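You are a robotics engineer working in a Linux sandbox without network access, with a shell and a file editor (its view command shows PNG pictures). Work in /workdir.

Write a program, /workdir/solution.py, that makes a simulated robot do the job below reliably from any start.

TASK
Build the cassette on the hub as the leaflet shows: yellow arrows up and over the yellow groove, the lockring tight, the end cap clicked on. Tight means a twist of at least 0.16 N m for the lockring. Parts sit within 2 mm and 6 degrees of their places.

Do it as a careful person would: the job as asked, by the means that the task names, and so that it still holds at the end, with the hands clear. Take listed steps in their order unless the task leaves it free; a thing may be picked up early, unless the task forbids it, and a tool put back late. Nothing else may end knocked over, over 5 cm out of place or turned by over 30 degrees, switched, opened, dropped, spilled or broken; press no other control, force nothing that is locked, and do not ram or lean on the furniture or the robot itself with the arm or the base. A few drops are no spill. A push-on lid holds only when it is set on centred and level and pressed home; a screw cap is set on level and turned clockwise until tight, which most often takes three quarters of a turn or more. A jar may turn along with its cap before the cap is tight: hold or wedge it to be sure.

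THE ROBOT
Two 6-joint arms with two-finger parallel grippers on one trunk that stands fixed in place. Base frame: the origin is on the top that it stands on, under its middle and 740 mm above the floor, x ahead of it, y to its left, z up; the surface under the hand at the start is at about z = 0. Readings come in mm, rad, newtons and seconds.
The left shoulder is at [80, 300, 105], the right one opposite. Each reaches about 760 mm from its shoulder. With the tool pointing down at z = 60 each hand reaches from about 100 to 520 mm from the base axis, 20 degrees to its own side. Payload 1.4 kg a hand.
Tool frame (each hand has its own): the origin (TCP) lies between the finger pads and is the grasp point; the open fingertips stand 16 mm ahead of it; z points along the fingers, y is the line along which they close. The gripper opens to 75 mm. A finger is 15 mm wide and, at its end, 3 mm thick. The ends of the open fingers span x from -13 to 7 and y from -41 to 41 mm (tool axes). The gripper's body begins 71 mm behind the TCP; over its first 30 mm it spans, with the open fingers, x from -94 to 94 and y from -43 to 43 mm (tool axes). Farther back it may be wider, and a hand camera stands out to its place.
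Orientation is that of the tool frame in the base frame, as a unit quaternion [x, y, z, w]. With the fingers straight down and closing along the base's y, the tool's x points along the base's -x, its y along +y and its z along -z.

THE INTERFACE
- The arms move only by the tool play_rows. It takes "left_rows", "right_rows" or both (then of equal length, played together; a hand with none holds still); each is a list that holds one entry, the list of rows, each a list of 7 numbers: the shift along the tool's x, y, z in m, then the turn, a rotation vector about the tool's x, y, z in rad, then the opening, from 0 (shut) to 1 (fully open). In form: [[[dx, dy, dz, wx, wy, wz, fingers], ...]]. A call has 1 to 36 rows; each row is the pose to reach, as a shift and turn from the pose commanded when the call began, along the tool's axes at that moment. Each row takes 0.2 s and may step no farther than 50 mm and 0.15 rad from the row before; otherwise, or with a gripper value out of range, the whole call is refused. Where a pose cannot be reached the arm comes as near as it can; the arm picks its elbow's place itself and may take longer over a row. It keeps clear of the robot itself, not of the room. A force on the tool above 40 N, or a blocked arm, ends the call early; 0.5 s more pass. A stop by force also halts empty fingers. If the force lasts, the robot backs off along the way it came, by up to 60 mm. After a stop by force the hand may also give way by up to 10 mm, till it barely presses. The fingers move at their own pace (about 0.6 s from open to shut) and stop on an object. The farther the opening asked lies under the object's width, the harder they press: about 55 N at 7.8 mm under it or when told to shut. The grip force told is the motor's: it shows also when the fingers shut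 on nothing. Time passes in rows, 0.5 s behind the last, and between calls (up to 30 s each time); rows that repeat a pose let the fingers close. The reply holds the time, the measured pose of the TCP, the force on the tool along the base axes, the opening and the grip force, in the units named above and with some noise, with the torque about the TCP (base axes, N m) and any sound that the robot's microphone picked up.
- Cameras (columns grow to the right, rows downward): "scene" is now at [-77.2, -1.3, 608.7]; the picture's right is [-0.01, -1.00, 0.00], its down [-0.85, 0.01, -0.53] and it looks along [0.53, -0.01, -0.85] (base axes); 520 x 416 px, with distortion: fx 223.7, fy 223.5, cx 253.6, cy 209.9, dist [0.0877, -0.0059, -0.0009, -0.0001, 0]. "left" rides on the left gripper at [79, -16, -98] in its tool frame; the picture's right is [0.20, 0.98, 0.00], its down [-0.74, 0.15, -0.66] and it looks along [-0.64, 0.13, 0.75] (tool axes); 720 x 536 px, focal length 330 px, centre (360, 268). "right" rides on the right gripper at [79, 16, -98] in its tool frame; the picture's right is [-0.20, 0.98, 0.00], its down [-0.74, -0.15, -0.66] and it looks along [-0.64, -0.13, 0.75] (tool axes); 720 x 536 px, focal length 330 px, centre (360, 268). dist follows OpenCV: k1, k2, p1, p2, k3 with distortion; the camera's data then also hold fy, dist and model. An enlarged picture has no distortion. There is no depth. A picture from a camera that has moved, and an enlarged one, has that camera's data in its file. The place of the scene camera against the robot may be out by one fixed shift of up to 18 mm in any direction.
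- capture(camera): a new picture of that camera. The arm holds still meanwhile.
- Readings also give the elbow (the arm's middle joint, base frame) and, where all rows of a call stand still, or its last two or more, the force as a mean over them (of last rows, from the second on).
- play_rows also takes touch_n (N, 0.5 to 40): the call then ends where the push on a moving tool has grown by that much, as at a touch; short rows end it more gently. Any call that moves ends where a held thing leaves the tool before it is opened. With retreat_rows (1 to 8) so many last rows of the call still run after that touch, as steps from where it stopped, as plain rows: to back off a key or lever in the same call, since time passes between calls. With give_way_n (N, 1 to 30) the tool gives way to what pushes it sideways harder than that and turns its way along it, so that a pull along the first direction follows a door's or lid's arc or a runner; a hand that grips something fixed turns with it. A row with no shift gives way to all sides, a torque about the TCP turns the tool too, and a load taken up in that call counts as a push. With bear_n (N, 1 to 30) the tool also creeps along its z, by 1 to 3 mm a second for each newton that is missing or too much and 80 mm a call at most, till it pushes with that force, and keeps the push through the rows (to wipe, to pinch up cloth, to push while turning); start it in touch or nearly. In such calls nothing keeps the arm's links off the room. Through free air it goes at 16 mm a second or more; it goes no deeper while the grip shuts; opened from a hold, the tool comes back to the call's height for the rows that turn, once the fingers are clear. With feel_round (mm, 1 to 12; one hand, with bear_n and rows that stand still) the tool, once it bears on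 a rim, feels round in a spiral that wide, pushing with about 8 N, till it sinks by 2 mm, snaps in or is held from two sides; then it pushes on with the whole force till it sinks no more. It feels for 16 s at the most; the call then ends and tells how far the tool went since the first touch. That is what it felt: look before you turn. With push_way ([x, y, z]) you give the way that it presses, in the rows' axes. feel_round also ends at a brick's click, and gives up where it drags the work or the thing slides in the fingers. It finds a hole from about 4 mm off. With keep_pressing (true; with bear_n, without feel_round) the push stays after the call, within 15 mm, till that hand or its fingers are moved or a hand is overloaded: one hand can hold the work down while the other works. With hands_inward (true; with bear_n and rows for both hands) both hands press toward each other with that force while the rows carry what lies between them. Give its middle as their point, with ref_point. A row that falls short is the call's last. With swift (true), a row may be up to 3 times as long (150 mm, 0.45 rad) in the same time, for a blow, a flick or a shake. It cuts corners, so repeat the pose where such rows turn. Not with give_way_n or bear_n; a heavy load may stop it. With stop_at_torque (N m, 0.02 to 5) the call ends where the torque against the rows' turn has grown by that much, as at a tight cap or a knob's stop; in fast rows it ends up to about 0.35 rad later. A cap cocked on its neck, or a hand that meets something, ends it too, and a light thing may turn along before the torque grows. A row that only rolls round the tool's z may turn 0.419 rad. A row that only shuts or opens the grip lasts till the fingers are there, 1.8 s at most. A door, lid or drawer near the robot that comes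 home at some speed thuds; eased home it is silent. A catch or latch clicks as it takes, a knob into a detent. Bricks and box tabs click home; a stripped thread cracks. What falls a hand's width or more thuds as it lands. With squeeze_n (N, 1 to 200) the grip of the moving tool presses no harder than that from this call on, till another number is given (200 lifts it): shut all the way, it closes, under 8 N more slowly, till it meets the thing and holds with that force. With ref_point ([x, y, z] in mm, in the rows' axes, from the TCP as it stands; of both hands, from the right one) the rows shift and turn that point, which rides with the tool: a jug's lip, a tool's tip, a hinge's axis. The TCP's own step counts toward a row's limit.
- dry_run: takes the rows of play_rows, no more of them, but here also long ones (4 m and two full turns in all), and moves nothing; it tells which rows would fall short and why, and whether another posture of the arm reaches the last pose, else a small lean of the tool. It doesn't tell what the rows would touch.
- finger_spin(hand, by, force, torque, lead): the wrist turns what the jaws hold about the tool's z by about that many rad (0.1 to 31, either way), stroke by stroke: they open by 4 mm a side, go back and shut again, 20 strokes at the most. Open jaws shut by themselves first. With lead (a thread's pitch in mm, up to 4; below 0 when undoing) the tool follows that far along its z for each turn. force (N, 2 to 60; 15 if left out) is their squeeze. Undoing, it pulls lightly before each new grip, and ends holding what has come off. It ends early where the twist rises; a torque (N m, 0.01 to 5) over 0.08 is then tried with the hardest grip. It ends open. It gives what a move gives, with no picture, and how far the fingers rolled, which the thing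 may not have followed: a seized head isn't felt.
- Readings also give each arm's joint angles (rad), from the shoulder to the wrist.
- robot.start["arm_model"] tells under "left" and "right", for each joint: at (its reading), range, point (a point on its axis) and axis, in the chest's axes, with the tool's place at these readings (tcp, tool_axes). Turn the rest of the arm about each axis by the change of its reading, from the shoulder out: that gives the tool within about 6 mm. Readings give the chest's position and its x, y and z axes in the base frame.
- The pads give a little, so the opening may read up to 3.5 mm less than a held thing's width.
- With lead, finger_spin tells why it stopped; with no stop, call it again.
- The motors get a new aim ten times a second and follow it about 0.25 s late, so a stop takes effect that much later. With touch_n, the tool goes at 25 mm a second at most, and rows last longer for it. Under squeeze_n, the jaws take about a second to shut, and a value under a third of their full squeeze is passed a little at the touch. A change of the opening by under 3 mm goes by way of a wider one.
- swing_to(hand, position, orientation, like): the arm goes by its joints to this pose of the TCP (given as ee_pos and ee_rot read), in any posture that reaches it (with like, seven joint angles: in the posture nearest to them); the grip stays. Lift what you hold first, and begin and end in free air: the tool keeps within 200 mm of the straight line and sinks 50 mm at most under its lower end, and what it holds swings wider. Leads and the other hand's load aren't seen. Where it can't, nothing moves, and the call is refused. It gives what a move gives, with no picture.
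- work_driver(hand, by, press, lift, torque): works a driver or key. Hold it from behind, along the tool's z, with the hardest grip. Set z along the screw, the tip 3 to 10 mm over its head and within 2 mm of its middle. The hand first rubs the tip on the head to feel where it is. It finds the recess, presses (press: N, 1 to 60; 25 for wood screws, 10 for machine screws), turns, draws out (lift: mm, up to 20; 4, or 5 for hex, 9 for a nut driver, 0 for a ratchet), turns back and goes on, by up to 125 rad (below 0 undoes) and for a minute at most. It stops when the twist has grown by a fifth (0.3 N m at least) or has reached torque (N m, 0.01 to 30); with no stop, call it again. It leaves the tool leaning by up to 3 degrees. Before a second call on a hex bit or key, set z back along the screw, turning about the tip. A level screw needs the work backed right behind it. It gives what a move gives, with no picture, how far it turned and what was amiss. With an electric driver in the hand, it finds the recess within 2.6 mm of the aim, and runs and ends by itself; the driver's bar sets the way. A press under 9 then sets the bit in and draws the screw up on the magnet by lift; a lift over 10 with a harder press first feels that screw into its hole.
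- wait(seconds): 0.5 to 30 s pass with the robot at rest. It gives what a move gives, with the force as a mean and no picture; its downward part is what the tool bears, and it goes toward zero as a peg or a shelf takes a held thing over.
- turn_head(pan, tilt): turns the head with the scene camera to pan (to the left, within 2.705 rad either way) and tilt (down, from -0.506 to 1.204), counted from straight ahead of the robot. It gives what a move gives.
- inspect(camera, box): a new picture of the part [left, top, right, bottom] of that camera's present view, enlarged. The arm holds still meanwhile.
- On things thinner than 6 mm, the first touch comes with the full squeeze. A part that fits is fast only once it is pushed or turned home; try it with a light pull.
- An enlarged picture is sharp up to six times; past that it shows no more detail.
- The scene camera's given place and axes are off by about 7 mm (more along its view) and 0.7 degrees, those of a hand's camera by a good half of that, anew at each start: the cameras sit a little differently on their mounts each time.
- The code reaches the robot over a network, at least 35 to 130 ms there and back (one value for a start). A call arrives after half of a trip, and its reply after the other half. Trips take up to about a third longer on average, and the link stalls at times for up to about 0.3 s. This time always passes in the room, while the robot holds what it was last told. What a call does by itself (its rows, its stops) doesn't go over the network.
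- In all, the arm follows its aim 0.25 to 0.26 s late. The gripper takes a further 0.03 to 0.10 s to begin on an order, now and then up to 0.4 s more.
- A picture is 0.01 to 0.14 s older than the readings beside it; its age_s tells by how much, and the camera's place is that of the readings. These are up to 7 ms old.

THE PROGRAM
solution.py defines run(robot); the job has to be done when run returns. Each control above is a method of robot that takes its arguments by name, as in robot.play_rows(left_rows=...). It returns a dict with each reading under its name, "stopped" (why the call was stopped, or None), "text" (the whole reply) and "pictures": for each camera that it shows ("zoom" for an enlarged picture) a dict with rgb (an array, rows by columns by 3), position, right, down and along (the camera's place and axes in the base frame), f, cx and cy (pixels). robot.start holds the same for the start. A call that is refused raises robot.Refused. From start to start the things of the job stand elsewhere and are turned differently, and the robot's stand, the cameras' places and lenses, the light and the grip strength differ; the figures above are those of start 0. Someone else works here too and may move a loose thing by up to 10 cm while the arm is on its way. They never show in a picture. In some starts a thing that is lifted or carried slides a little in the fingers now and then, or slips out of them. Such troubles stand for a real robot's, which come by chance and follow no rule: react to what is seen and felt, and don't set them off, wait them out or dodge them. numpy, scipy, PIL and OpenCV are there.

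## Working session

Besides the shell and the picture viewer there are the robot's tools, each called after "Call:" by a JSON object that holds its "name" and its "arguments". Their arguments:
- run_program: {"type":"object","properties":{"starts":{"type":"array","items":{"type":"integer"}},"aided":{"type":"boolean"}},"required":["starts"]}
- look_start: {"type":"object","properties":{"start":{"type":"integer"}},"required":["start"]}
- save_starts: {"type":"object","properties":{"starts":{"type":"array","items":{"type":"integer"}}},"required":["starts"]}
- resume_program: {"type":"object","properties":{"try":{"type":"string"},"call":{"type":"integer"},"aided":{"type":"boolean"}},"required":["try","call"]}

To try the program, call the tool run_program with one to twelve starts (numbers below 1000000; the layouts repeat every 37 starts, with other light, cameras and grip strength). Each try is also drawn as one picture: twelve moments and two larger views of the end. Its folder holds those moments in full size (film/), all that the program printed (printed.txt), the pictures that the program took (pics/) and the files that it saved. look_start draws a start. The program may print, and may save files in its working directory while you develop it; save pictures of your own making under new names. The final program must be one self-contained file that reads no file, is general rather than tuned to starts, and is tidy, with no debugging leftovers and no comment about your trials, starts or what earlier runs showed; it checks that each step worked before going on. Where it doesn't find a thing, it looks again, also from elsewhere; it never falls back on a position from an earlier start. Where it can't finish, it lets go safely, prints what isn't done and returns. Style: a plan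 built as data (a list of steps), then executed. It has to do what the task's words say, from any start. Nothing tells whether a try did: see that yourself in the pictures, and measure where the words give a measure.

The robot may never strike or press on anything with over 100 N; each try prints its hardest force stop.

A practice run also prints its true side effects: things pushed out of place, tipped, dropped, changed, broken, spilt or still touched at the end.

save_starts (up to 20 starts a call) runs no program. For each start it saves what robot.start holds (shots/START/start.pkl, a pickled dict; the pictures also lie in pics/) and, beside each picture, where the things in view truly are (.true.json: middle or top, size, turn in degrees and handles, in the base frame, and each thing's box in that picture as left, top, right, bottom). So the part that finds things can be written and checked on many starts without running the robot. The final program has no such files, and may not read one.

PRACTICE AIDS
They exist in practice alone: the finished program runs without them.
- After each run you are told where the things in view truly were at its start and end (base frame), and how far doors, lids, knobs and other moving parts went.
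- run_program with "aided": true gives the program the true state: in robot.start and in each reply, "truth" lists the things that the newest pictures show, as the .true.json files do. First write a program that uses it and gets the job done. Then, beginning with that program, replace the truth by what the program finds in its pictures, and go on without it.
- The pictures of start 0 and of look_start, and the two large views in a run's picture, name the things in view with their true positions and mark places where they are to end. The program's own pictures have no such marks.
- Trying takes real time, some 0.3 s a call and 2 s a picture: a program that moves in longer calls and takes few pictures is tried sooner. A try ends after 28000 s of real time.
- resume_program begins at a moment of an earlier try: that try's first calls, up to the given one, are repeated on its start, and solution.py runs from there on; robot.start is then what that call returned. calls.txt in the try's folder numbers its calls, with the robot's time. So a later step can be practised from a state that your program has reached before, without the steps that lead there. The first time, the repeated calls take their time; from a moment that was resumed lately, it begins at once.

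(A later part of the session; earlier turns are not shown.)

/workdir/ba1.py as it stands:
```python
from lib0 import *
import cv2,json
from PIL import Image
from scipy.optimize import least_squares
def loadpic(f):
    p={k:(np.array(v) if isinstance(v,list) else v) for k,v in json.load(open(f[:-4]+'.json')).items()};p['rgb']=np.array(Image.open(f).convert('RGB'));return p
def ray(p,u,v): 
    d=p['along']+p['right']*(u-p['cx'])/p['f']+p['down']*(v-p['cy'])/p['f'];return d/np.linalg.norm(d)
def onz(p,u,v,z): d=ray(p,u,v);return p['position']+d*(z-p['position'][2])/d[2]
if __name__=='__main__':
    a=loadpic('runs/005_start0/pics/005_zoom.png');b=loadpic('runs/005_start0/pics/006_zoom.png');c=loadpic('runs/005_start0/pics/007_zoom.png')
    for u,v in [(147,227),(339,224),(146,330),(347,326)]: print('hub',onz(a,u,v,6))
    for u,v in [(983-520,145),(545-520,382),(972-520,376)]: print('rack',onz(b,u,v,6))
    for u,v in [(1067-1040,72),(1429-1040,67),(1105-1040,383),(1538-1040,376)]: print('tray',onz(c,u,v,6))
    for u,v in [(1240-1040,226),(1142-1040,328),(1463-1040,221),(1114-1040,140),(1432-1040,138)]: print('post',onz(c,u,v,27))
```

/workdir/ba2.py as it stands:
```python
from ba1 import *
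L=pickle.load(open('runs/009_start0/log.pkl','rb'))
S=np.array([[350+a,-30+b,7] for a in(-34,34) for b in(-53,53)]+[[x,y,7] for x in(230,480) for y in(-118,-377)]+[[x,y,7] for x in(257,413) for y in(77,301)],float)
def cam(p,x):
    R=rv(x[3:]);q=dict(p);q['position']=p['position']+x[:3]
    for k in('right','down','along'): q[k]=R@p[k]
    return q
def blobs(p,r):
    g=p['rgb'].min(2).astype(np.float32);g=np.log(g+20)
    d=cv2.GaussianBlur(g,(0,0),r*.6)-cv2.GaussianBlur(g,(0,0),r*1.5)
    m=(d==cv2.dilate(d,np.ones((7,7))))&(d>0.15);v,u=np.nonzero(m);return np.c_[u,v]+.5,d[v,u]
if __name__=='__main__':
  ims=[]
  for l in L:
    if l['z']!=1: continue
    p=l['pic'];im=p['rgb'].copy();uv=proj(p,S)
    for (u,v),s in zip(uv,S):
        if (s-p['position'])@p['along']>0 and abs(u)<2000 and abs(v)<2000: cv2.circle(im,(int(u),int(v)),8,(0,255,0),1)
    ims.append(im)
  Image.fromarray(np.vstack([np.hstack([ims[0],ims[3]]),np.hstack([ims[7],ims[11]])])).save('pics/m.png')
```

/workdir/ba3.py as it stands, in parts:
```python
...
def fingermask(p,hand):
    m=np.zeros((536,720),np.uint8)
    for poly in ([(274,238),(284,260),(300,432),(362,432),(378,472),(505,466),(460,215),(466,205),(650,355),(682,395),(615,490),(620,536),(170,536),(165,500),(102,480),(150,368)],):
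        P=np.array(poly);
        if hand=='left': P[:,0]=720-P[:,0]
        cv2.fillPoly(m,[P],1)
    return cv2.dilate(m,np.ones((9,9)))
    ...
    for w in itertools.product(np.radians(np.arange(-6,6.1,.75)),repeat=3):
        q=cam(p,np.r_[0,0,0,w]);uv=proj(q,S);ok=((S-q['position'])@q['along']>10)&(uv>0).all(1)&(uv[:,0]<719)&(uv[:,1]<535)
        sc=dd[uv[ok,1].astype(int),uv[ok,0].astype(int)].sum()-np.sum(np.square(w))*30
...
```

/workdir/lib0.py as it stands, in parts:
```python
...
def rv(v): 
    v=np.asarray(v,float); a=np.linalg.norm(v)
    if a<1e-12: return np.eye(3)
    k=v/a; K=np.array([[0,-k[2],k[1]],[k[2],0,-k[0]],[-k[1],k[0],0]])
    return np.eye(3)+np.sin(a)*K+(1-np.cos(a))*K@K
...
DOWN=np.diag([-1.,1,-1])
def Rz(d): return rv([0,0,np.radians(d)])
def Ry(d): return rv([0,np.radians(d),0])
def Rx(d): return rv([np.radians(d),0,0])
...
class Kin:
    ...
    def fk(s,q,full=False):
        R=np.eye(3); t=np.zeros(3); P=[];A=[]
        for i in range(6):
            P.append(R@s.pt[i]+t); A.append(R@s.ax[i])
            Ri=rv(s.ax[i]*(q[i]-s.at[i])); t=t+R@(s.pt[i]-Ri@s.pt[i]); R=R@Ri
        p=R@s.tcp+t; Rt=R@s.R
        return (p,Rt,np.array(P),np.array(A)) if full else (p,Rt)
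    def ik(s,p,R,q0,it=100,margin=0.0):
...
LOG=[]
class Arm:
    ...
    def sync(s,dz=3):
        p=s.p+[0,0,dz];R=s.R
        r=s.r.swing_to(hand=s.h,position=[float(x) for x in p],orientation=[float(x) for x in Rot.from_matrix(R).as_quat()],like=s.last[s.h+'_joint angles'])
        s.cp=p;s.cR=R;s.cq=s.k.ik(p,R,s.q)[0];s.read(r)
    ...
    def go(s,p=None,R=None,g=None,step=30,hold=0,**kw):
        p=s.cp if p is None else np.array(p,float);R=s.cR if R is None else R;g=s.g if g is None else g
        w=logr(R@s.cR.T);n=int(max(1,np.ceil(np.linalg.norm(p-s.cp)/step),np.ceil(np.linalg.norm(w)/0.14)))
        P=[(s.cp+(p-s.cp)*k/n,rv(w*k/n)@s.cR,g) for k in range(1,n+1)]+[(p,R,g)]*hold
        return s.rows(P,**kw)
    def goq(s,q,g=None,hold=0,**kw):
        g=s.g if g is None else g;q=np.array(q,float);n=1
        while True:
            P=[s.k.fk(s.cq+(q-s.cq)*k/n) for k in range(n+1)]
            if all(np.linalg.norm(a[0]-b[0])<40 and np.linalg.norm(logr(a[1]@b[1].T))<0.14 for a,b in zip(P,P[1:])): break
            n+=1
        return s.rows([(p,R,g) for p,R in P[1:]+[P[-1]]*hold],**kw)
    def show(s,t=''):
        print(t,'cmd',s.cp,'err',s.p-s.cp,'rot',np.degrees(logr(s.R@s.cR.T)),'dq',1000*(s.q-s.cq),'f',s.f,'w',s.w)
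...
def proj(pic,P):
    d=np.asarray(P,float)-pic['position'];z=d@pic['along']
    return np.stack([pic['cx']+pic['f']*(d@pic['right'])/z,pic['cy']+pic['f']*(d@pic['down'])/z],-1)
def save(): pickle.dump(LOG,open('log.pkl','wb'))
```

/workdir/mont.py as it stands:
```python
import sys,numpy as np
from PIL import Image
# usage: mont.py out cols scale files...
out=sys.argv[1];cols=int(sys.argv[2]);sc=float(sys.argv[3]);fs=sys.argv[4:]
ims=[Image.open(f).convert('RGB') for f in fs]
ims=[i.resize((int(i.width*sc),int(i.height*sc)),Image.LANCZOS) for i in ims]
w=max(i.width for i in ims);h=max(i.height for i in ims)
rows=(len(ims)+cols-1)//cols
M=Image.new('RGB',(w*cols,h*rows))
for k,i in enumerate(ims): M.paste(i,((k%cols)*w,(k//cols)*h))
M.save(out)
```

```bash
cd /workdir; cat > eng.py <<'EOF'
from lib0 import *
import cv2
def feat(p,blur=0.8):
    if 'F' not in p: p['F']=cv2.GaussianBlur(np.sqrt(p['rgb'].astype(np.float32)+4),(0,0),blur)
    return p['F']
def profile(F,uv,n,reach,along=(-1.5,0,1.5)):
    s=np.arange(-reach-1,reach+1.01,.5);t=np.c_[-n[:,1],n[:,0]];acc=0
    for a in along:
        xy=(uv[:,None]+s[None,:,None]*n[:,None]+a*t[:,None]-.5).astype(np.float32)
        acc=acc+cv2.remap(F,xy[...,0],xy[...,1],cv2.INTER_LINEAR,borderMode=cv2.BORDER_REPLICATE)
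    acc=acc/len(along);return s[1:-1],acc[:,2:]-acc[:,:-2]
def peaks(s,g,K=4):
    m=np.zeros_like(g);m[:,1:-1]=np.where((g[:,1:-1]>g[:,:-2])&(g[:,1:-1]>=g[:,2:]),g[:,1:-1],0)
    i=np.clip(np.argsort(-m,1)[:,:K],1,len(s)-2);r=np.arange(len(g))[:,None]
    a,b,c=g[r,i-1],g[r,i],g[r,i+1];d=np.clip(.5*(a-c)/np.minimum(a-2*b+c,-1e-6),-1,1)
    return s[i]+.5*d,m[r,i]
def circ(c,r,n=48,a0=0,a1=360):
    a=np.radians(a0+(a1-a0)*(np.arange(n)+.5)/n);e=np.c_[np.cos(a),np.sin(a),0*a]
    return np.array(c)+r*e,np.c_[-e[:,1],e[:,0],0*a]
def line(a,b,n):
    a=np.array(a,float);b=np.array(b,float);t=(np.arange(n)[:,None]+.5)/n
    return a+t*(b-a),np.tile((b-a)/np.linalg.norm(b-a),(n,1))
def hidden(P,eye,cyls):
    h=np.zeros(len(P),bool);d=eye-P
    for x,y,r,z0,z1 in cyls:
        t0=(z0-P[:,2])/d[:,2];t1=(z1-P[:,2])/d[:,2];lo=np.maximum(np.minimum(t0,t1),.004);hi=np.minimum(np.maximum(t0,t1),1)
        o=P[:,:2]-[x,y];t=np.clip(-(o*d[:,:2]).sum(1)/(d[:,:2]**2).sum(1),lo,hi)
        h|=(lo<hi)&(np.linalg.norm(o+t[:,None]*d[:,:2],axis=1)<r)
    return h
EOF
cat > ba5.py <<'EOF'
from ba2 import *
from eng import *
from ba3m import fingermask
import sys,os
F=[l for l in L if l['z']==1];Z=[l for l in L if l['z']!=1]
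s,C=pickle.load(open('c1.pkl','rb'))
G=dict(hx=350,hy=-30,px=40,py=59.5,pz=6,sx=34.2,sy=53.4,sr=3.6,tx0=224,tx1=485,ty0=-382,ty1=-112.5,tz=6,tm=6,rx0=252,rx1=419,ry0=72,ry1=307,
 spo=21.2,spz=26.5,por=15,poz=28.5,flr=29,flz=96,rbr=20,rbz=101,tur=16.2,tir=15,tuz=138.5,cor=8.5,coz=141,str=6,stz=151)
if os.path.exists('G.pkl'): G0,C=pickle.load(open('G.pkl','rb'));G.update(G0)
for a in sys.argv[2:]: k,v=a.split('=');G[k]=float(v)
K=list(G)
SP=[(256,-210),(256,-350),(328,-140),(328,-280),(400,-140),(400,-280),(400,-350)];PO=SP+[(256,-140),(328,-210),(328,-350),(256,-280)]
def model(g):
    M=[];hx,hy=g['hx'],g['hy']
    def plate(x0,x1,y0,y1,z):
        for a,b in(((x0+7,y0),(x1-7,y0)),((x1,y0+7),(x1,y1-7)),((x1-7,y1),(x0+7,y1)),((x0,y1-7),(x0,y0+7))):
            M.append((*line((*a,z),(*b,z),24),'far'))
    plate(hx-g['px'],hx+g['px'],hy-g['py'],hy+g['py'],g['pz']);plate(g['tx0'],g['tx1'],g['ty0'],g['ty1'],g['tz']);plate(g['rx0'],g['rx1'],g['ry0'],g['ry1'],g['tz'])
    m=g['tm']
    for c in [(hx+a*g['sx'],hy+b*g['sy'],g['pz']+.3) for a in(-1,1) for b in(-1,1)]: M.append((*circ(c,g['sr'],12),'in'))
    for c in [(x,y,g['tz']+.3) for x in(g['tx0']+m,g['tx1']-m) for y in(g['ty0']+m,g['ty1']-m)]+[(x,y,g['tz']+.3) for x in(g['rx0']+m,g['rx1']-m) for y in(g['ry0']+m,g['ry1']-m)]: M.append((*circ(c,g['sr'],12),'in'))
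    for c in SP: M.append((*circ((*c,g['spz']),g['spo'],24),'far'))
    for c in PO: M.append((*circ((*c,g['poz']),g['por'],24),'in'))
    M.append((*circ((hx,hy,g['flz']),g['flr']),'far'));M.append((*circ((hx,hy,g['rbz']),g['rbr']),'far'))
    M.append((*circ((hx,hy,g['tuz']),g['tir']),'any'));M.append((*circ((hx,hy,g['coz']),g['cor']),'in'));M.append((*circ((hx,hy,g['stz']),g['str']),'far'))
    return np.vstack([m[0] for m in M]),np.vstack([m[1] for m in M]),np.concatenate([[m[2]]*len(m[0]) for m in M])
def setup(g,l,c,parent):
    p=cam(l['pic'],c);P,T,kind=model(g);uv=proj(p,P);t=proj(p,P+T*.1)-uv;t/=np.linalg.norm(t,axis=1)[:,None];n=np.c_[t[:,1],-t[:,0]]
    out=np.cross(T,[0,0,1.]);n*=np.sign(((proj(p,P+out*.1)-uv)*n).sum(1))[:,None]
    ok=((P-p['position'])@p['along']>20)&(uv>3).all(1)&(uv[:,0]<717)&(uv[:,1]<533)
    u0=np.clip(proj(cam(parent['pic'],c),P),0,[719,535]).astype(int);ok&=fingermask(p,l['hand'])[u0[:,1],u0[:,0]]==0
    ok&=(kind!='far')|(((p['position']-P)*out).sum(1)<0)
    hx,hy=g['hx'],g['hy']
    ok&=~hidden(P,p['position'],[(hx,hy,g['flr']-.3,g['flz']-3,g['flz']-.3),(hx,hy,29,20,40),(hx,hy,18,20,g['rbz']-1),(hx,hy,17,90,g['tuz']-1),(hx,hy,g['cor']-.3,90,g['coz']-.3),(hx,hy,g['str']-.3,90,g['stz']-1)]+[(*c,20.5,6,26) for c in PO])
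    return P,uv,n,ok,kind
if __name__=='__main__':
  V=[(l,i,l) for i,l in enumerate(F)]+[(l,i,F[i]) for i,l in enumerate(Z)]
  g0=np.array([G[k] for k in K]);x=np.r_[g0,C.ravel()];nk=len(K)
  for sig in eval(sys.argv[1]):
    g=dict(zip(K,x));H=np.zeros((len(x),)*2);b=np.zeros(len(x));tot=[]
    P0=model(g)[0];dP=[(model({**g,k:g[k]+.01})[0]-P0)/.01 for k in K]
    for l,i,par in V:
        c=x[nk+6*i:nk+6*i+6];P,uv,n,ok,kind=setup(g,l,c,par);P,uv,n,kind=P[ok],uv[ok],n[ok],kind[ok];p=cam(l['pic'],c)
        if len(P)<3: continue
        sg=sig*l['z']**.7;s,d=profile(feat(l['pic']),uv,n,3*sg+1)
        st=np.where((kind=='in')[:,None],-d.sum(2)/1.7,np.linalg.norm(d,axis=2));o,w=peaks(s,st)
        w=np.maximum(w-.1,0)**1.5*np.exp(-.5*(o/sg)**2);k=w.argmax(1);r=o[np.arange(len(o)),k];w=w.max(1);w=w/(w+.3)/(1+(r/sg)**2)
        Jm=np.zeros((len(P),len(x)))
        for j in range(nk): Jm[:,j]=((proj(p,P+.01*dP[j][ok])-uv)*n).sum(1)/.01
        for j in range(6):
            e=np.zeros(6);e[j]=1e-2 if j<3 else 1e-5;Jm[:,nk+6*i+j]=((proj(cam(l['pic'],c+e),P)-uv)*n).sum(1)/e[j]
        w=w/l['z']**.7;H+=Jm.T@(w[:,None]*Jm);b+=Jm.T@(w*r);tot.append(np.median(np.abs(r[w>.1])) if (w>.1).any() else 9)
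    W=np.r_[np.ones(nk)/2**2,np.tile([1/15**2]*3+[1/.1**2]*3,len(F))];W[K.index('spz')]=1e4
    x=x+np.linalg.solve(H+np.diag(W),b-W*(x-np.r_[g0,0*C.ravel()]))
  G=dict(zip(K,x));C=x[nk:].reshape(-1,6);print({k:round(float(v),2) for k,v in G.items()});print(np.c_[C[:,:3],np.degrees(C[:,3:]),np.reshape(tot[-26:],(2,-1)).T if len(tot)==26 else np.zeros(13)])
  pickle.dump((G,C),open('G.pkl','wb'))
  for k,(l,i,par) in enumerate(V):
    P,uv,n,ok,kind=setup(G,l,C[i],par);im=l['pic']['rgb'].copy()
    for u,v in uv[ok]: cv2.circle(im,(int((u-.5)*16),int((v-.5)*16)),16,(0,255,0),-1,cv2.LINE_AA,4)
    Image.fromarray(im).save(f'pics/o{k}.png')
EOF
sed -n '4,10p' ba3.py > ba3m.py; sed -i '1i import numpy as np,cv2' ba3m.py; rm -f G.pkl; time python3 ba5.py "[8,8,8,6,6,6,4,4,4,3,3,2,2,2,1.5,1.5]"; python3 mont.py pics/m.png 2 1 pics/o13.png pics/o16.png pics/o0.png pics/o19.png
```

```text
{'hx': 348.02, 'hy': -29.84, 'px': 41.92, 'py': 59.64, 'pz': 6.07, 'sx': 34.09, 'sy': 52.0, 'sr': 3.26, 'tx0': 221.32, 'tx1': 482.75, 'ty0': -379.6, 'ty1': -110.39, 'tz': 6.26, 'tm': 7.66, 'rx0': 248.31, 'rx1': 417.83, 'ry0': 67.42, 'ry1': 302.6, 'spo': 14.43, 'spz': 26.5, 'por': 14.53, 'poz': 25.86, 'flr': 28.46, 'flz': 93.6, 'rbr': 20.09, 'rbz': 103.82, 'tur': 16.2, 'tir': 15.05, 'tuz': 140.05, 'cor': 9.39, 'coz': 143.03, 'str': 7.2, 'stz': 152.03}
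[[  3.21   1.29  -6.86  -1.49  -0.38  -0.17   0.18   0.64]
 [  2.92   0.81  -5.53  -1.76  -0.18  -0.22   0.17   0.44]
 [  3.53   1.69  -5.94  -1.45  -0.46  -0.04   0.2    0.52]
 [  2.77   0.88 -10.35  -1.59   1.09  -0.16   0.43   1.02]
 [  4.65   0.56  -5.49  -1.3   -0.68   0.27   0.26   0.48]
 [  2.25  -0.84  -5.88  -0.95   0.51  -0.14   0.34   0.6 ]
 [  4.06  -0.03  -4.9   -1.04  -0.02   0.19   0.17   0.49]
 [-10.48 -17.48   6.28   1.58  -4.41  -2.12   0.24   0.63]
 [-13.38 -11.97  10.17   1.67  -4.69  -0.51   0.3    0.87]
 [ -8.94 -12.78   3.47   1.86  -4.01  -1.15   0.28   0.48]
 [-83.93 -69.17 -68.58   6.93 -15.56   5.53   0.85   1.34]
 [-11.58  -7.98  -8.37   3.73  -2.92  -2.35   0.13   0.21]
 [ -9.96 -18.25   6.33   1.99  -3.6   -2.84   0.18   0.21]]
real	0m19.539s
user	0m22.779s
sys	0m0.400s
```

View /workdir/pics/m.png

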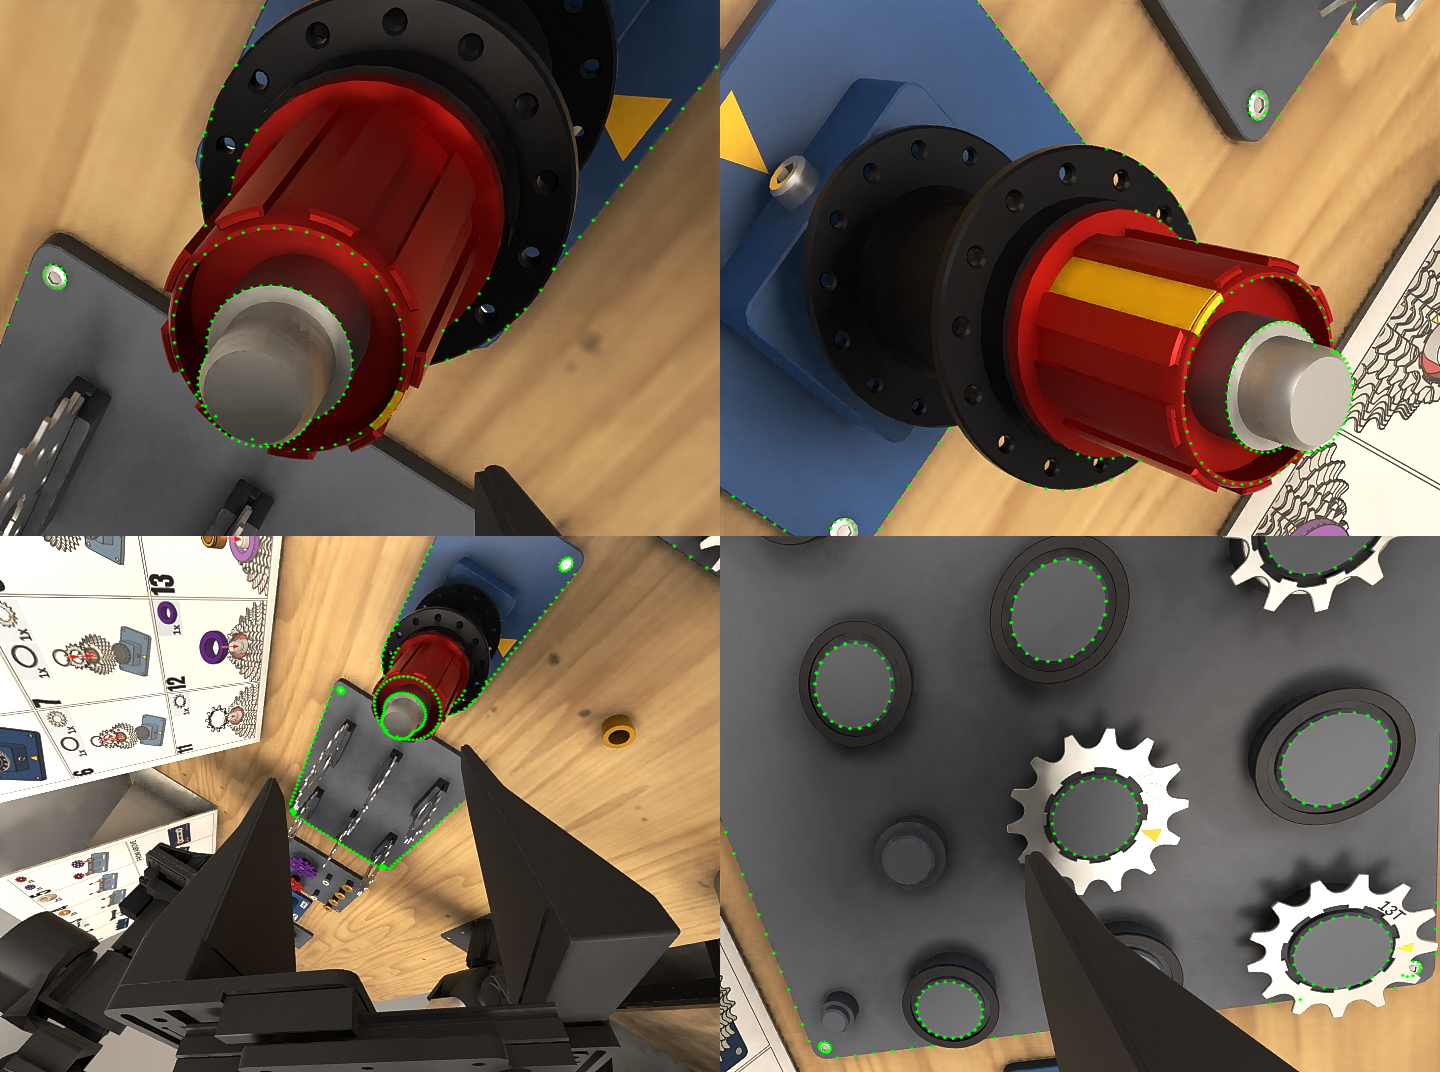

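```bash
cd /workdir; sed -i "s/W\[K.index('spz')\]=1e4/W[K.index('spz')]=W[K.index('spo')]=W[K.index('pz')]=1e5/" ba5.py; python3 - <<'EOF'
import pickle,numpy as np
G,C=pickle.load(open('/workdir/G.pkl','rb'));C[10]=[-10,-12,0,.05,-.06,-.03];pickle.dump((G,C),open('/workdir/G.pkl','wb'))
EOF
python3 ba5.py "[4,4,3,3,2,2,2,1.5,1.5,1,1,1]" spo=21.2 pz=6; cat > rect.py <<'EOF'
from ba5 import *
def rect(p,c,ex,ey,half,res):
    s=np.arange(-half,half,res)+res/2;X,Y=np.meshgrid(s,-s);P=np.array(c)+X[...,None]*np.array(ex)+Y[...,None]*np.array(ey)
    uv=(proj(p,P)-.5).astype(np.float32);return cv2.remap(p['rgb'],uv[...,0],uv[...,1],cv2.INTER_CUBIC)
if __name__=='__main__':
    G,C=pickle.load(open('G.pkl','rb'))
    ims=[rect(cam(Z[4]['pic'],C[4]),[328,-210,25.8],[1,0,0],[0,1,0],35,.1),rect(cam(Z[0]['pic'],C[0]),[G['hx'],G['hy'],G['tuz']],[1,0,0],[0,1,0],21,.06),
     rect(cam(Z[3]['pic'],C[3]),[G['hx'],G['hy'],G['tuz']],[1,0,0],[0,1,0],21,.06),rect(cam(Z[6]['pic'],C[6]),[328,-280,26.5],[1,0,0],[0,1,0],35,.1)]
    Image.fromarray(np.vstack([np.hstack(ims[:2]),np.hstack(ims[2:])])).save('pics/m.png')
EOF
python3 rect.py
```

```text
{'hx': 348.23, 'hy': -29.74, 'px': 42.23, 'py': 60.36, 'pz': 6.0, 'sx': 34.3, 'sy': 52.09, 'sr': 3.25, 'tx0': 221.09, 'tx1': 483.02, 'ty0': -380.0, 'ty1': -110.35, 'tz': 7.52, 'tm': 7.66, 'rx0': 248.34, 'rx1': 417.98, 'ry0': 67.79, 'ry1': 303.06, 'spo': 21.2, 'spz': 26.5, 'por': 14.45, 'poz': 27.65, 'flr': 28.57, 'flz': 94.59, 'rbr': 20.14, 'rbz': 105.05, 'tur': 16.2, 'tir': 14.99, 'tuz': 141.18, 'cor': 9.43, 'coz': 144.19, 'str': 7.23, 'stz': 153.19}
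[[  3.51   0.96  -5.32  -1.45  -0.37  -0.13   0.17   0.41]
 [  3.24   0.39  -4.02  -1.71  -0.15  -0.19   0.14   0.31]
 [  3.85   1.46  -4.12  -1.47  -0.43  -0.     0.22   0.41]
 [  2.55   0.44  -8.52  -1.54   1.12  -0.1    0.43   0.68]
 [  4.18   1.6   -3.84  -1.51  -0.77   0.27   0.2    0.26]
 [  2.41  -0.37  -3.75  -1.08   0.59  -0.16   0.29   0.33]
 [  4.14   0.34  -3.1   -1.11   0.     0.16   0.18   0.29]
 [-10.23 -16.67   7.97   1.47  -4.38  -2.15   0.25   0.48]
 [-12.95 -11.12  11.72   1.59  -4.66  -0.59   0.28   0.56]
 [ -9.36 -11.69   5.19   1.8   -4.01  -1.15   0.27   0.41]
 [ 11.3  -24.8   19.5    5.31   0.91   0.22   0.24   0.18]
 [-11.12  -8.23  -7.05   3.84  -2.85  -2.38   0.15   0.23]
 [ -9.35 -17.22   7.72   1.89  -3.5   -2.84   0.2    0.2 ]]
```

View /workdir/pics/m.png

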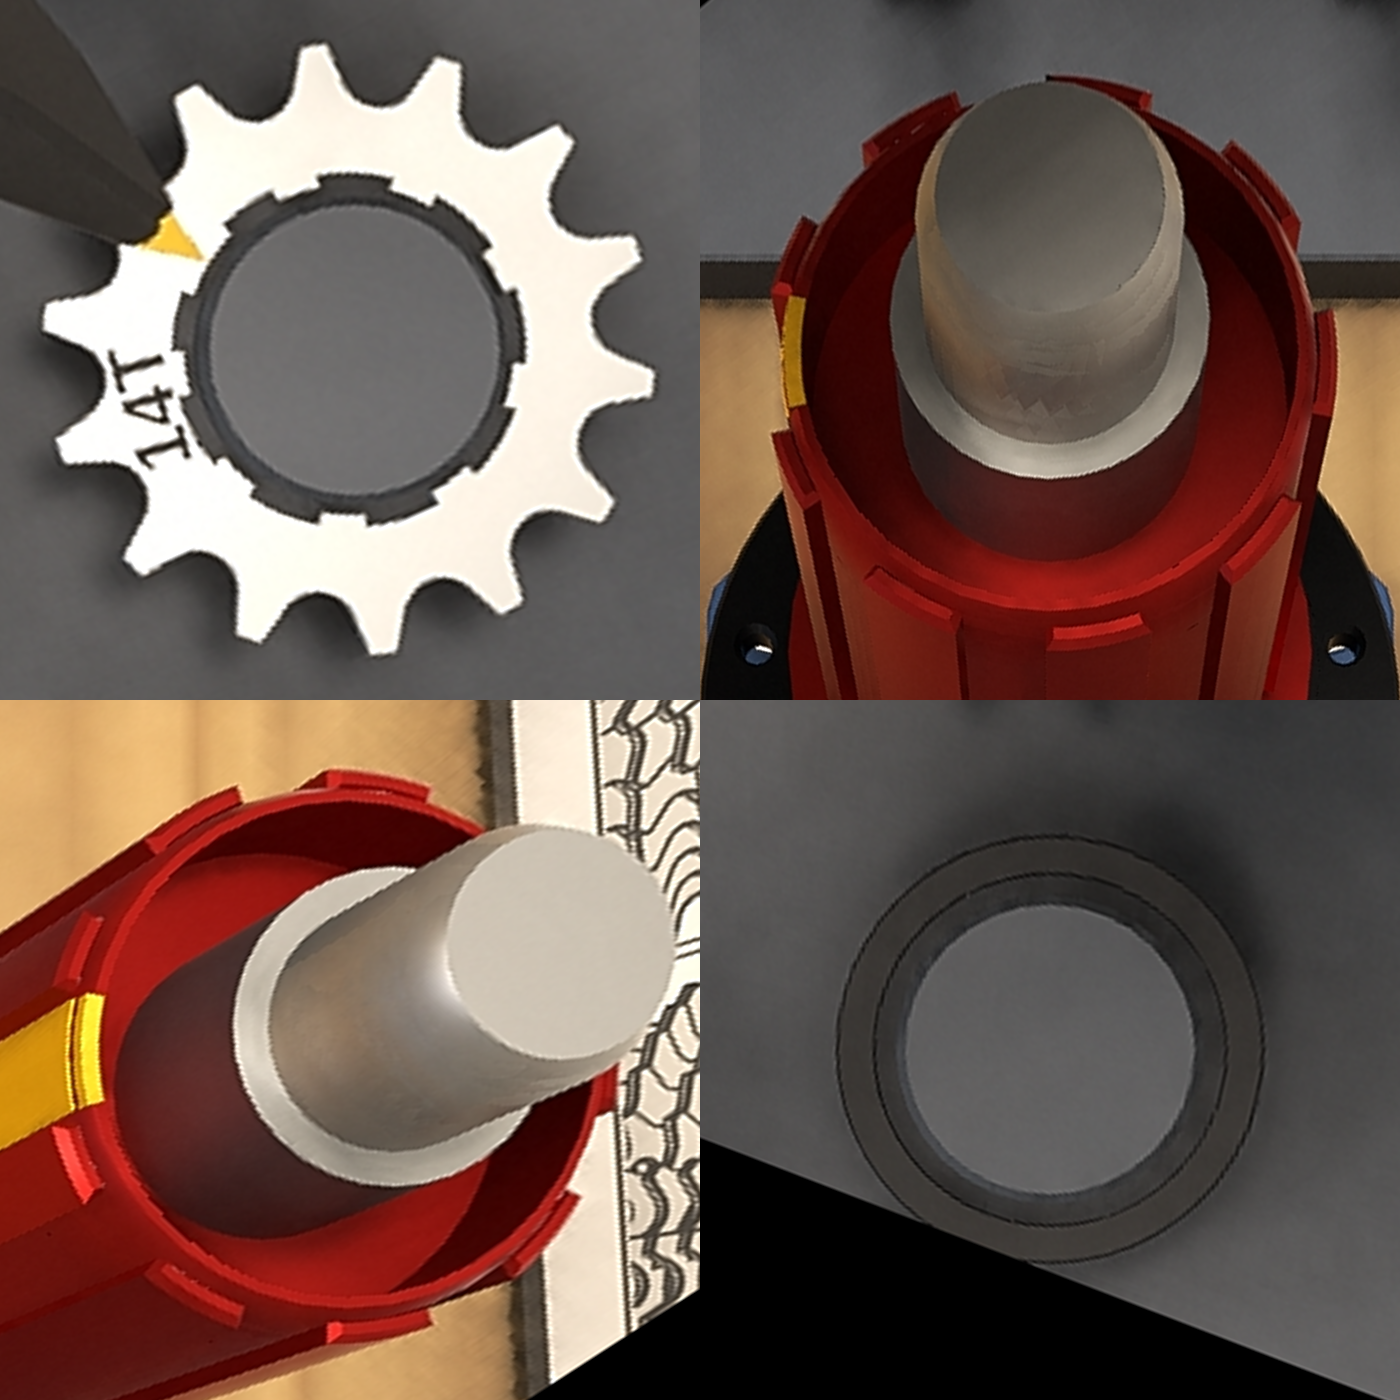

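```bash
cd /workdir
cat > aik.py <<'EOF'
from lib0 import *
# closed form model
LO=np.array([-2.58309,-1.53589,0.03491,-1.53589,0.03491,-2.05949]);HI=np.array([3.01942,2.05949,3.05433,1.53589,3.10669,2.05949])
s0=pickle.load(open('/workdir/shots/0/start.pkl','rb'));KK={h:Kin(s0,h) for h in('left','right')}
def aik(h,p,R):
    sg=1 if h=='right' else -1;base=np.array([59.8,-300*sg,0]);out=[]
    w=p-R@np.array([44.05,0,166.3])-base
    for back in(0,1):
        a=np.arctan2(w[1],w[0])+back*np.pi;a=(a+np.pi)%(2*np.pi)-np.pi
        Ra=rv([0,0,a]);M=Ra.T@R;wl=Ra.T@w;z=M[:,2]
        q5=np.arccos(np.clip(sg*z[1],-1,1));pitch=np.arctan2(-z[2],z[0])
        c=np.array([wl[0]-20-74.0*np.cos(pitch),wl[2]-105.1+74.0*np.sin(pitch)])
        D=np.linalg.norm(c);l1=264.0;l2=np.hypot(245,60);be=np.arctan2(60,245)
        cs=(D*D-l1*l1-l2*l2)/(2*l1*l2)
        if abs(cs)>1: continue
        el=np.arccos(cs);q2=np.arctan2(c[0],c[1])-np.arctan2(l2*np.sin(el),l1+l2*np.cos(el));q3=el+be
        q4=(pitch-(q2+q3-np.pi/2)+np.pi)%(2*np.pi)-np.pi
        q=np.array([sg*a,q2,q3,q4,q5,0]);R0=KK[h].fk(q)[1];d=R0.T@R;q[5]=sg*np.arctan2(d[1,0],d[0,0])
        out.append((np.minimum(q-LO,HI-q).min(),q))
    return max(out,key=lambda t:t[0]) if out else (-9,np.zeros(6))
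if __name__=='__main__':
    rng=np.random.default_rng(0)
    for h in KK:
        for _ in range(3):
            q=rng.uniform(LO*.6,HI*.6);q[2]=1.5;p,R=KK[h].fk(q);print(q,aik(h,p,R))
EOF
python3 aik.py; cat > r1.py <<'EOF'
from aik import *
SH=[(0,0),(0,-250),(0,-300),(0,-350),(-50,-350),(-100,-350),(-150,-350)]
az=list(range(-180,180,15))
print('place, horizontal tool, margin(deg) by tool azimuth');print(' '*22+''.join('%5d'%a for a in az))
for sh in SH:
  for h in('right','left'):
    for up in(1,-1):
        o=[]
        for a in az:
            z=np.array([np.cos(np.radians(a)),np.sin(np.radians(a)),0]);y=np.array([0,0,up]);R=np.c_[np.cross(y,z),y,z]
            m=min(aik(h,np.array([348+sh[0],-30+sh[1],zz])-z*45,R)[0] for zz in(130,160));o.append('%5d'%np.degrees(m) if m>0 else '    .')
        print('%-12s%-6s%2d  '%(sh,h,up)+''.join(o))
EOF
python3 r1.py
```

```text
[ 0.59 -0.34  1.5  -0.89  1.52  1.02] (np.float64(0.6444431499235368), array([ 0.59, -0.34,  1.5 , -0.89,  1.52,  1.02]))
[ 0.49  0.65  1.5   0.8   1.52 -1.23] (np.float64(0.7333131191905815), array([ 0.49,  0.65,  1.5 ,  0.8 ,  1.52, -1.23]))
[ 1.33 -0.85  1.5  -0.6   1.61  0.1 ] (np.float64(0.6866839037080995), array([ 1.34, -0.85,  1.5 , -0.6 ,  1.61,  0.1 ]))
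[-0.54 -0.01  1.5  -0.69  1.26  0.36] (np.float64(0.8432052368265801), array([-0.54, -0.01,  1.5 , -0.69,  1.26,  0.36]))
[ 0.52 -0.09  1.5   0.89  1.28  0.37] (np.float64(0.6499506096726655), array([ 0.52, -0.09,  1.5 ,  0.89,  1.28,  0.37]))
[ 0.76 -0.08  1.5   0.41  0.99 -0.47] (np.float64(0.9539505174523335), array([ 0.76, -0.08,  1.5 ,  0.41,  0.99, -0.47]))
place, horizontal tool, margin(deg) by tool azimuth
                       -180 -165 -150 -135 -120 -105  -90  -75  -60  -45  -30  -15    0   15   30   45   60   75   90  105  120  135  150  165
(0, 0)      right  1      .    .    .    .    .    .    .    .    .    .    .    .    6    3    0    3    5    9    8    .    .    .    .    .
(0, 0)      right -1      .    .    .    .    .    .    .    .    .    .    .    .   11    8    4    2    1    3    7    .    .    .    .    .
(0, 0)      left   1      .    .    .    .    .    3    8    5    4    5    9   14    9    .    .    .    .    .    .    .    .    .    .    .
(0, 0)      left  -1      .    .    .    .    .    2   17   11    7    5    5    7   11    .    .    .    .    .    .    .    .    .    .    .
(0, -250)   right  1      .    .    .    .    .    .    .    .    .    .    .    .    .    .    0    .    .    .    .    .    .    .    .    .
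(0, -250)   right -1      .    .    .    .    .    .    .    .    .    .    3    .    .    .    .    .    .    .    .    .    .    .    .    .
(0, -250)   left   1      .    .    .    .   14   27   27   27   27   27   28   20    .    .    .    .    .    .    .    .    .    .    .    .
(0, -250)   left  -1      .    .    .    .   12   28   28   28   28   28   27   24    6    .    .    .    .    .    .    .    .    .    .    .
(0, -300)   right  1      .    .    .    .    .    .    .    .    .    .    .    .    .    .    4    .    .    .    .    .    .    .    .    .
(0, -300)   right -1      .    .    .    .    .    .    .    .    .    1    .    .    .    .    .    .    .    .    .    .    .    .    .    .
(0, -300)   left   1      .    .    .    0   18   27   27   27   27   27   28    .    .    .    .    .    .    .    .    .    .    .    .    .
(0, -300)   left  -1      .    .    .    .    .   28   28   28   28   28   27   23    5    .    .    .    .    .    .    .    .    .    .    .
(0, -350)   right  1      .    .    .    .    .    .    .    .    .    .    .    .    .    3    .    .    .    .    .    .    .    .    .    .
(0, -350)   right -1      .    .    .    .    .    .    .    .    .    3    .    .    .    .    .    .    .    .    .    .    .    .    .    .
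(0, -350)   left   1      .    .    .    .   21   27   27   27   27   27    .    .    .    .    .    .    .    .    .    .    .    .    .    .
(0, -350)   left  -1      .    .    .    .    .    .   28   28   28   28   27   22    .    .    .    .    .    .    .    .    .    .    .    .
(-50, -350) right  1      .    .    .    .    .    .    .    .    .    .    .    .    .    .    .    .    .    .    .    .    .    .    .    .
(-50, -350) right -1      .    .    .    .    .    .    .    .    .    .    .    .    .    .    .    .    .    .    .    .    .    .    .    .
(-50, -350) left   1      .    .    .    .   25   27   27   27   27   28    .    .    .    .    .    .    .    .    .    .    .    .    .    .
(-50, -350) left  -1      .    .    .    .    .   28   28   28   28   28   27   17    .    .    .    .    .    .    .    .    .    .    .    .
(-100, -350)right  1      .    .    .    .    .    .    .    .    .    .    .    .    .    .    .    .    .    .    .    .    .    .    .    .
(-100, -350)right -1      .    .    .    .    .    .    .    .    .    .    .    .    .    .    .    .    .    .    .    .    .    .    .    .
(-100, -350)left   1      .    .    .   11   27   27   27   27   27   28    .    .    .    .    .    .    .    .    .    .    .    .    .    .
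(-100, -350)left  -1      .    .    .    .    .   28   28   28   28   28   27   12    .    .    .    .    .    .    .    .    .    .    .    .
(-150, -350)right  1      .    .    .    .    .    .    .    .    .    .    .    .    .    .    .    .    .    .    .    .    .    .    .    .
(-150, -350)right -1      .    .    .    .    .    .    .    .    .    .    .    .    .    .    .    .    .    .    .    .    .    .    .    .
(-150, -350)left   1      .    .    .   15   27   27   27   27   27   28    .    .    .    .    .    .    .    .    .    .    .    .    .    .
(-150, -350)left  -1      .    .    .    .   28   28   28   28   28   27   25    7    .    .    .    .    .    .    .    .    .    .    .    .
```

```bash
cd /workdir; cat > r2.py <<'EOF'
from aik import *
SH=[(0,0),(0,-250),(0,-350),(-50,-350),(-150,-350)]
def rng_(h,P,f,angs,zs,mm=3):
    ok=[a for a in angs if min(aik(h,np.array(P,float)+[0,0,z]-f(a)[1],f(a)[0])[0] for z in zs)>np.radians(mm)]
    out=[];
    for a in ok:
        if out and a-out[-1][1]<=5: out[-1][1]=a
        else: out.append([a,a])
    return ' '.join('%d..%d'%tuple(o) for o in out) or '-'
print('top grasp: yaw ranges, by tilt')
for sh in SH:
  for name,P,zs in(('hub',(348,-30),(120,172)),('p256,140',(256,-140),(33,80)),('p400,350',(400,-350),(33,80)),('p256,280',(256,-280),(33,80))):
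    print(sh,name,[(b,rng_('right',(P[0]+sh[0],P[1]+sh[1],0),lambda a:(Rz(a)@Ry(-b)@DOWN,0),range(-180,180,5),zs)) for b in(0,15,25,35)])
print('pinch pick: tilt ranges (tool points +y positive)')
for sh in SH:
  for h in('left','right'):
    if sh==(0,0) and h=='right': continue
    for up in(1,-1):
        def f(a):
            z=Rx(a)@[0,0,-1.];y=np.array([-up,0,0.]);return np.c_[np.cross(y,z),y,z],z*42
        print(sh,h,up,[rng_(h,(x+sh[0],y+sh[1],z),f,range(-90,91,5),(0,25)) for x,y,z in((387,243,61),(388,128,57),(333,128,53),(278,243,49),(333,243,44),(278,128,40))])
EOF
python3 r2.py
```

```text
top grasp: yaw ranges, by tilt
(0, 0) hub [(0, '-'), (15, '-5..95'), (25, '-25..110'), (35, '-30..115')]
(0, 0) p256,140 [(0, '-80..160'), (15, '-70..150'), (25, '-65..145'), (35, '-55..135')]
(0, 0) p400,350 [(0, '-130..110'), (15, '-120..105'), (25, '-115..95'), (35, '-105..90')]
(0, 0) p256,280 [(0, '-120..130'), (15, '-105..115'), (25, '-95..110'), (35, '-85..100')]
(0, -250) hub [(0, '-'), (15, '-75..80'), (25, '-75..80'), (35, '-70..80')]
(0, -250) p256,140 [(0, '-150..100'), (15, '-135..85'), (25, '-130..80'), (35, '-120..70')]
(0, -250) p400,350 [(0, '-160..-120 40..75'), (15, '-135..50'), (25, '-130..45'), (35, '-125..45')]
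(0, -250) p256,280 [(0, '-170..70'), (15, '-160..60'), (25, '-155..55'), (35, '-145..50')]
(0, -350) hub [(0, '-'), (15, '-95..60'), (25, '-95..60'), (35, '-90..60')]
(0, -350) p256,140 [(0, '-165..75'), (15, '-155..70'), (25, '-150..60'), (35, '-140..55')]
(0, -350) p400,350 [(0, '-'), (15, '-'), (25, '-100..0'), (35, '-115..15')]
(0, -350) p256,280 [(0, '-180..60'), (15, '-170..50'), (25, '-165..45'), (35, '-155..35')]
(-50, -350) hub [(0, '-'), (15, '-95..60'), (25, '-95..60'), (35, '-90..55')]
(-50, -350) p256,140 [(0, '-175..70'), (15, '-165..60'), (25, '-155..50'), (35, '-145..45')]
(-50, -350) p400,350 [(0, '-'), (15, '-105..-5'), (25, '-125..15'), (35, '-130..20')]
(-50, -350) p256,280 [(0, '-180..55 175..175'), (15, '-180..45'), (25, '-170..40'), (35, '-165..35')]
(-150, -350) hub [(0, '-'), (15, '-85..25'), (25, '-85..25'), (35, '-85..25')]
(-150, -350) p256,140 [(0, '-180..50 160..175'), (15, '-180..35 170..175'), (25, '-180..25'), (35, '-170..15')]
(-150, -350) p400,350 [(0, '-180..-130 0..55'), (15, '-165..35'), (25, '-155..25'), (35, '-150..20')]
(-150, -350) p256,280 [(0, '-180..35 160..175'), (15, '-180..30 165..175'), (25, '-180..25 170..175'), (35, '-180..15')]
pinch pick: tilt ranges (tool points +y positive)
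(0, 0) left 1 ['-55..20', '-85..5', '-85..-5', '-65..20', '-65..25', '-85..-10']
(0, 0) left -1 ['-50..20', '-80..0', '-75..10', '-45..30', '-50..30', '-75..15']
(0, -250) left 1 ['-', '-', '-', '-', '-', '-']
(0, -250) left -1 ['-90..-15', '-90..-30', '-90..-20', '-85..0', '-85..-5', '-85..-15']
(0, -250) right 1 ['10..90', '0..80', '-10..80', '0..85', '5..85', '-15..75']
(0, -250) right -1 ['-', '-5..85', '5..85', '-', '-', '10..85']
(0, -350) left 1 ['-', '-', '-', '-', '-', '-']
(0, -350) left -1 ['-90..-25', '-90..-45', '-90..-35', '-85..-15', '-90..-15', '-90..-30']
(0, -350) right 1 ['0..85', '-15..55', '-25..55', '-10..80', '-10..85', '-30..50']
(0, -350) right -1 ['0..85', '-15..65', '-20..65', '15..85', '10..85', '-15..75']
(-50, -350) left 1 ['-', '-', '-', '-', '-', '-']
(-50, -350) left -1 ['-90..-20', '-90..-40', '-90..-30', '-85..-10', '-85..-10', '-90..-25']
(-50, -350) right 1 ['-5..85', '-20..55', '-25..50', '-15..80', '-15..80', '-30..45']
(-50, -350) right -1 ['10..85', '-20..65', '-15..70', '25..90', '15..85', '-10..80']
(-150, -350) left 1 ['-', '-', '-', '-', '-', '-']
(-150, -350) left -1 ['-85..-10', '-90..-30', '-90..-25', '-85..-5', '-85..-5', '-85..-20']
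(-150, -350) right 1 ['-10..80', '-20..45', '-20..35', '-15..80', '-15..80', '-20..25']
(-150, -350) right -1 ['25..85', '-10..70', '0..85', '45..90', '35..90', '55..90']
```

```bash
cd /workdir
cat lib0.py > solution.py; cat >> solution.py <<'EOF'
def hz(a,up):
    z=np.array([np.cos(np.radians(a)),np.sin(np.radians(a)),0]);y=np.array([0,0,up]);return np.c_[np.cross(y,z),y,z]
def zs(robot,P,z):
    pic=robot.start['pictures']['scene'];u,v=proj(pic,P);w,h=260/z,208/z
    p=robot.inspect(camera='scene',box=[float(u-w),float(v-h),float(u+w),float(v+h)])['pictures']['zoom'];LOG.append(dict(pic=p,hand='scene',p=L.p,R=L.R,w=L.w))
def run(robot):
    global L
    L=Arm(robot,'left');L.sync();A=Arm(robot,'right');A.sync()
    L.goq([L.q[0],0,1.5,1.2,1.57,0]);A.goq([A.q[0],0,1.5,1.2,1.57,0])
    q,e=L.k.ik(np.array([300,-70,290]),hz(-70,-1),[1,0,2,-.5,1.57,1.5]);print(q,e)
    A.goq([-.3,-.5,1.5,1.0,1.57,0])
    L.goq(q);L.show();zs(robot,L.p-L.R[:,2]*90,3);L.pic()
    L.go(g=0,hold=3);zs(robot,L.p-L.R[:,2]*90,3);L.pic();L.pic([0,0,0]+L.p,4)
    zs(robot,L.p-L.R[:,2]*20,6)
    q=q.copy();q[5]=0;L.goq(q);zs(robot,L.p-L.R[:,2]*90,3)
    L.go(g=1,hold=3);zs(robot,L.p-L.R[:,2]*90,3);zs(robot,L.p-L.R[:,2]*20,6)
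    save()
EOF
```

```text
(no output)
```

Call:
{"name": "run_program", "arguments": {"starts": [0]}}

```text
start 0: the program ran to its end; ended at 17 s after 18 calls; force stops 0; side effects: none; picture: runs/010_start0/film.png
truly, at the start (base frame, mm): twenty-five tooth sprocket middle [387.0, 243.0, 61.0], turned 90.0 degrees; cassette spacer middle [256.0, -210.0, 25.0], turned -90.0 degrees; twenty-three tooth sprocket middle [388.0, 128.0, 57.0], turned 90.0 degrees; cassette spacer middle [256.0, -350.0, 25.0], turned -90.0 degrees; twenty-one tooth sprocket middle [333.0, 128.0, 53.0], turned 90.0 degrees; cassette spacer middle [328.0, -140.0, 25.0], turned -90.0 degrees; nineteen tooth sprocket middle [278.0, 243.0, 49.0], turned 90.0 degrees; cassette spacer middle [328.0, -280.0, 25.0], turned -90.0 degrees; seventeen tooth sprocket middle [333.0, 243.0, 44.0], turned 90.0 degrees; cassette spacer middle [400.0, -140.0, 25.0], turned -90.0 degrees; fifteen tooth sprocket middle [278.0, 128.0, 40.0], turned 90.0 degrees; cassette spacer middle [400.0, -280.0, 25.0], turned -90.0 degrees; fourteen tooth sprocket middle [328.0, -210.0, 25.0], turned -122.0 degrees; cassette spacer middle [400.0, -350.0, 25.0], turned -90.0 degrees; thirteen tooth sprocket middle [256.0, -140.0, 25.0], turned -99.0 degrees; twelve tooth sprocket middle [328.0, -350.0, 26.0], turned -76.0 degrees
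truly, at the end (base frame, mm): twenty-five tooth sprocket middle [387.0, 243.0, 61.0], turned 90.0 degrees; cassette spacer middle [256.0, -210.0, 25.0], turned -90.0 degrees; twenty-three tooth sprocket middle [388.0, 128.0, 57.0], turned 90.0 degrees; cassette spacer middle [256.0, -350.0, 25.0], turned -90.0 degrees; twenty-one tooth sprocket middle [333.0, 128.0, 53.0], turned 90.0 degrees; cassette spacer middle [328.0, -140.0, 25.0], turned -90.0 degrees; nineteen tooth sprocket middle [278.0, 243.0, 49.0], turned 90.0 degrees; cassette spacer middle [328.0, -280.0, 25.0], turned -90.0 degrees; seventeen tooth sprocket middle [333.0, 243.0, 44.0], turned 90.0 degrees; cassette spacer middle [400.0, -140.0, 25.0], turned -90.0 degrees; fifteen tooth sprocket middle [278.0, 128.0, 40.0], turned 90.0 degrees; cassette spacer middle [400.0, -280.0, 25.0], turned -90.0 degrees; fourteen tooth sprocket middle [328.0, -210.0, 25.0], turned -122.0 degrees; cassette spacer middle [400.0, -350.0, 25.0], turned -90.0 degrees; thirteen tooth sprocket middle [256.0, -140.0, 25.0], turned -99.0 degrees; twelve tooth sprocket middle [328.0, -350.0, 26.0], turned -76.0 degrees
[ 0.72 -0.13  2.25 -0.55  1.07  1.57] 0.0017818329695325561
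 cmd [300. -70. 290.] err [ 2.8 -1.4 -1.9] rot [0.31 0.14 0.28] dq [-0.32 11.04 -7.09  4.31  3.58 -3.73] f [-3.1  2.6 -2.2] w 75.0
```

```bash
cd /workdir; python3 - <<'EOF'
from ba1 import *
L=pickle.load(open('runs/010_start0/log.pkl','rb'));ims=[]
for l in L:
    if l['hand']!='scene': continue
    p=l['pic'];im=p['rgb'].copy()
    for v in [(0,0,0),(0,0,16),(0,0,-71),(94,0,-71),(-94,0,-71),(0,43,-71),(0,-43,-71),(79,-16,-98)]:
        u=proj(p,l['p']+l['R']@np.array(v,float));cv2.circle(im,(int(u[0]),int(u[1])),3,(0,255,0),-1)
    ims.append(im[:416,:520])
Image.fromarray(np.vstack([np.hstack(ims[:3]),np.hstack(ims[3:6])])).save('pics/m.png')
EOF
```

```text
(no output)
```

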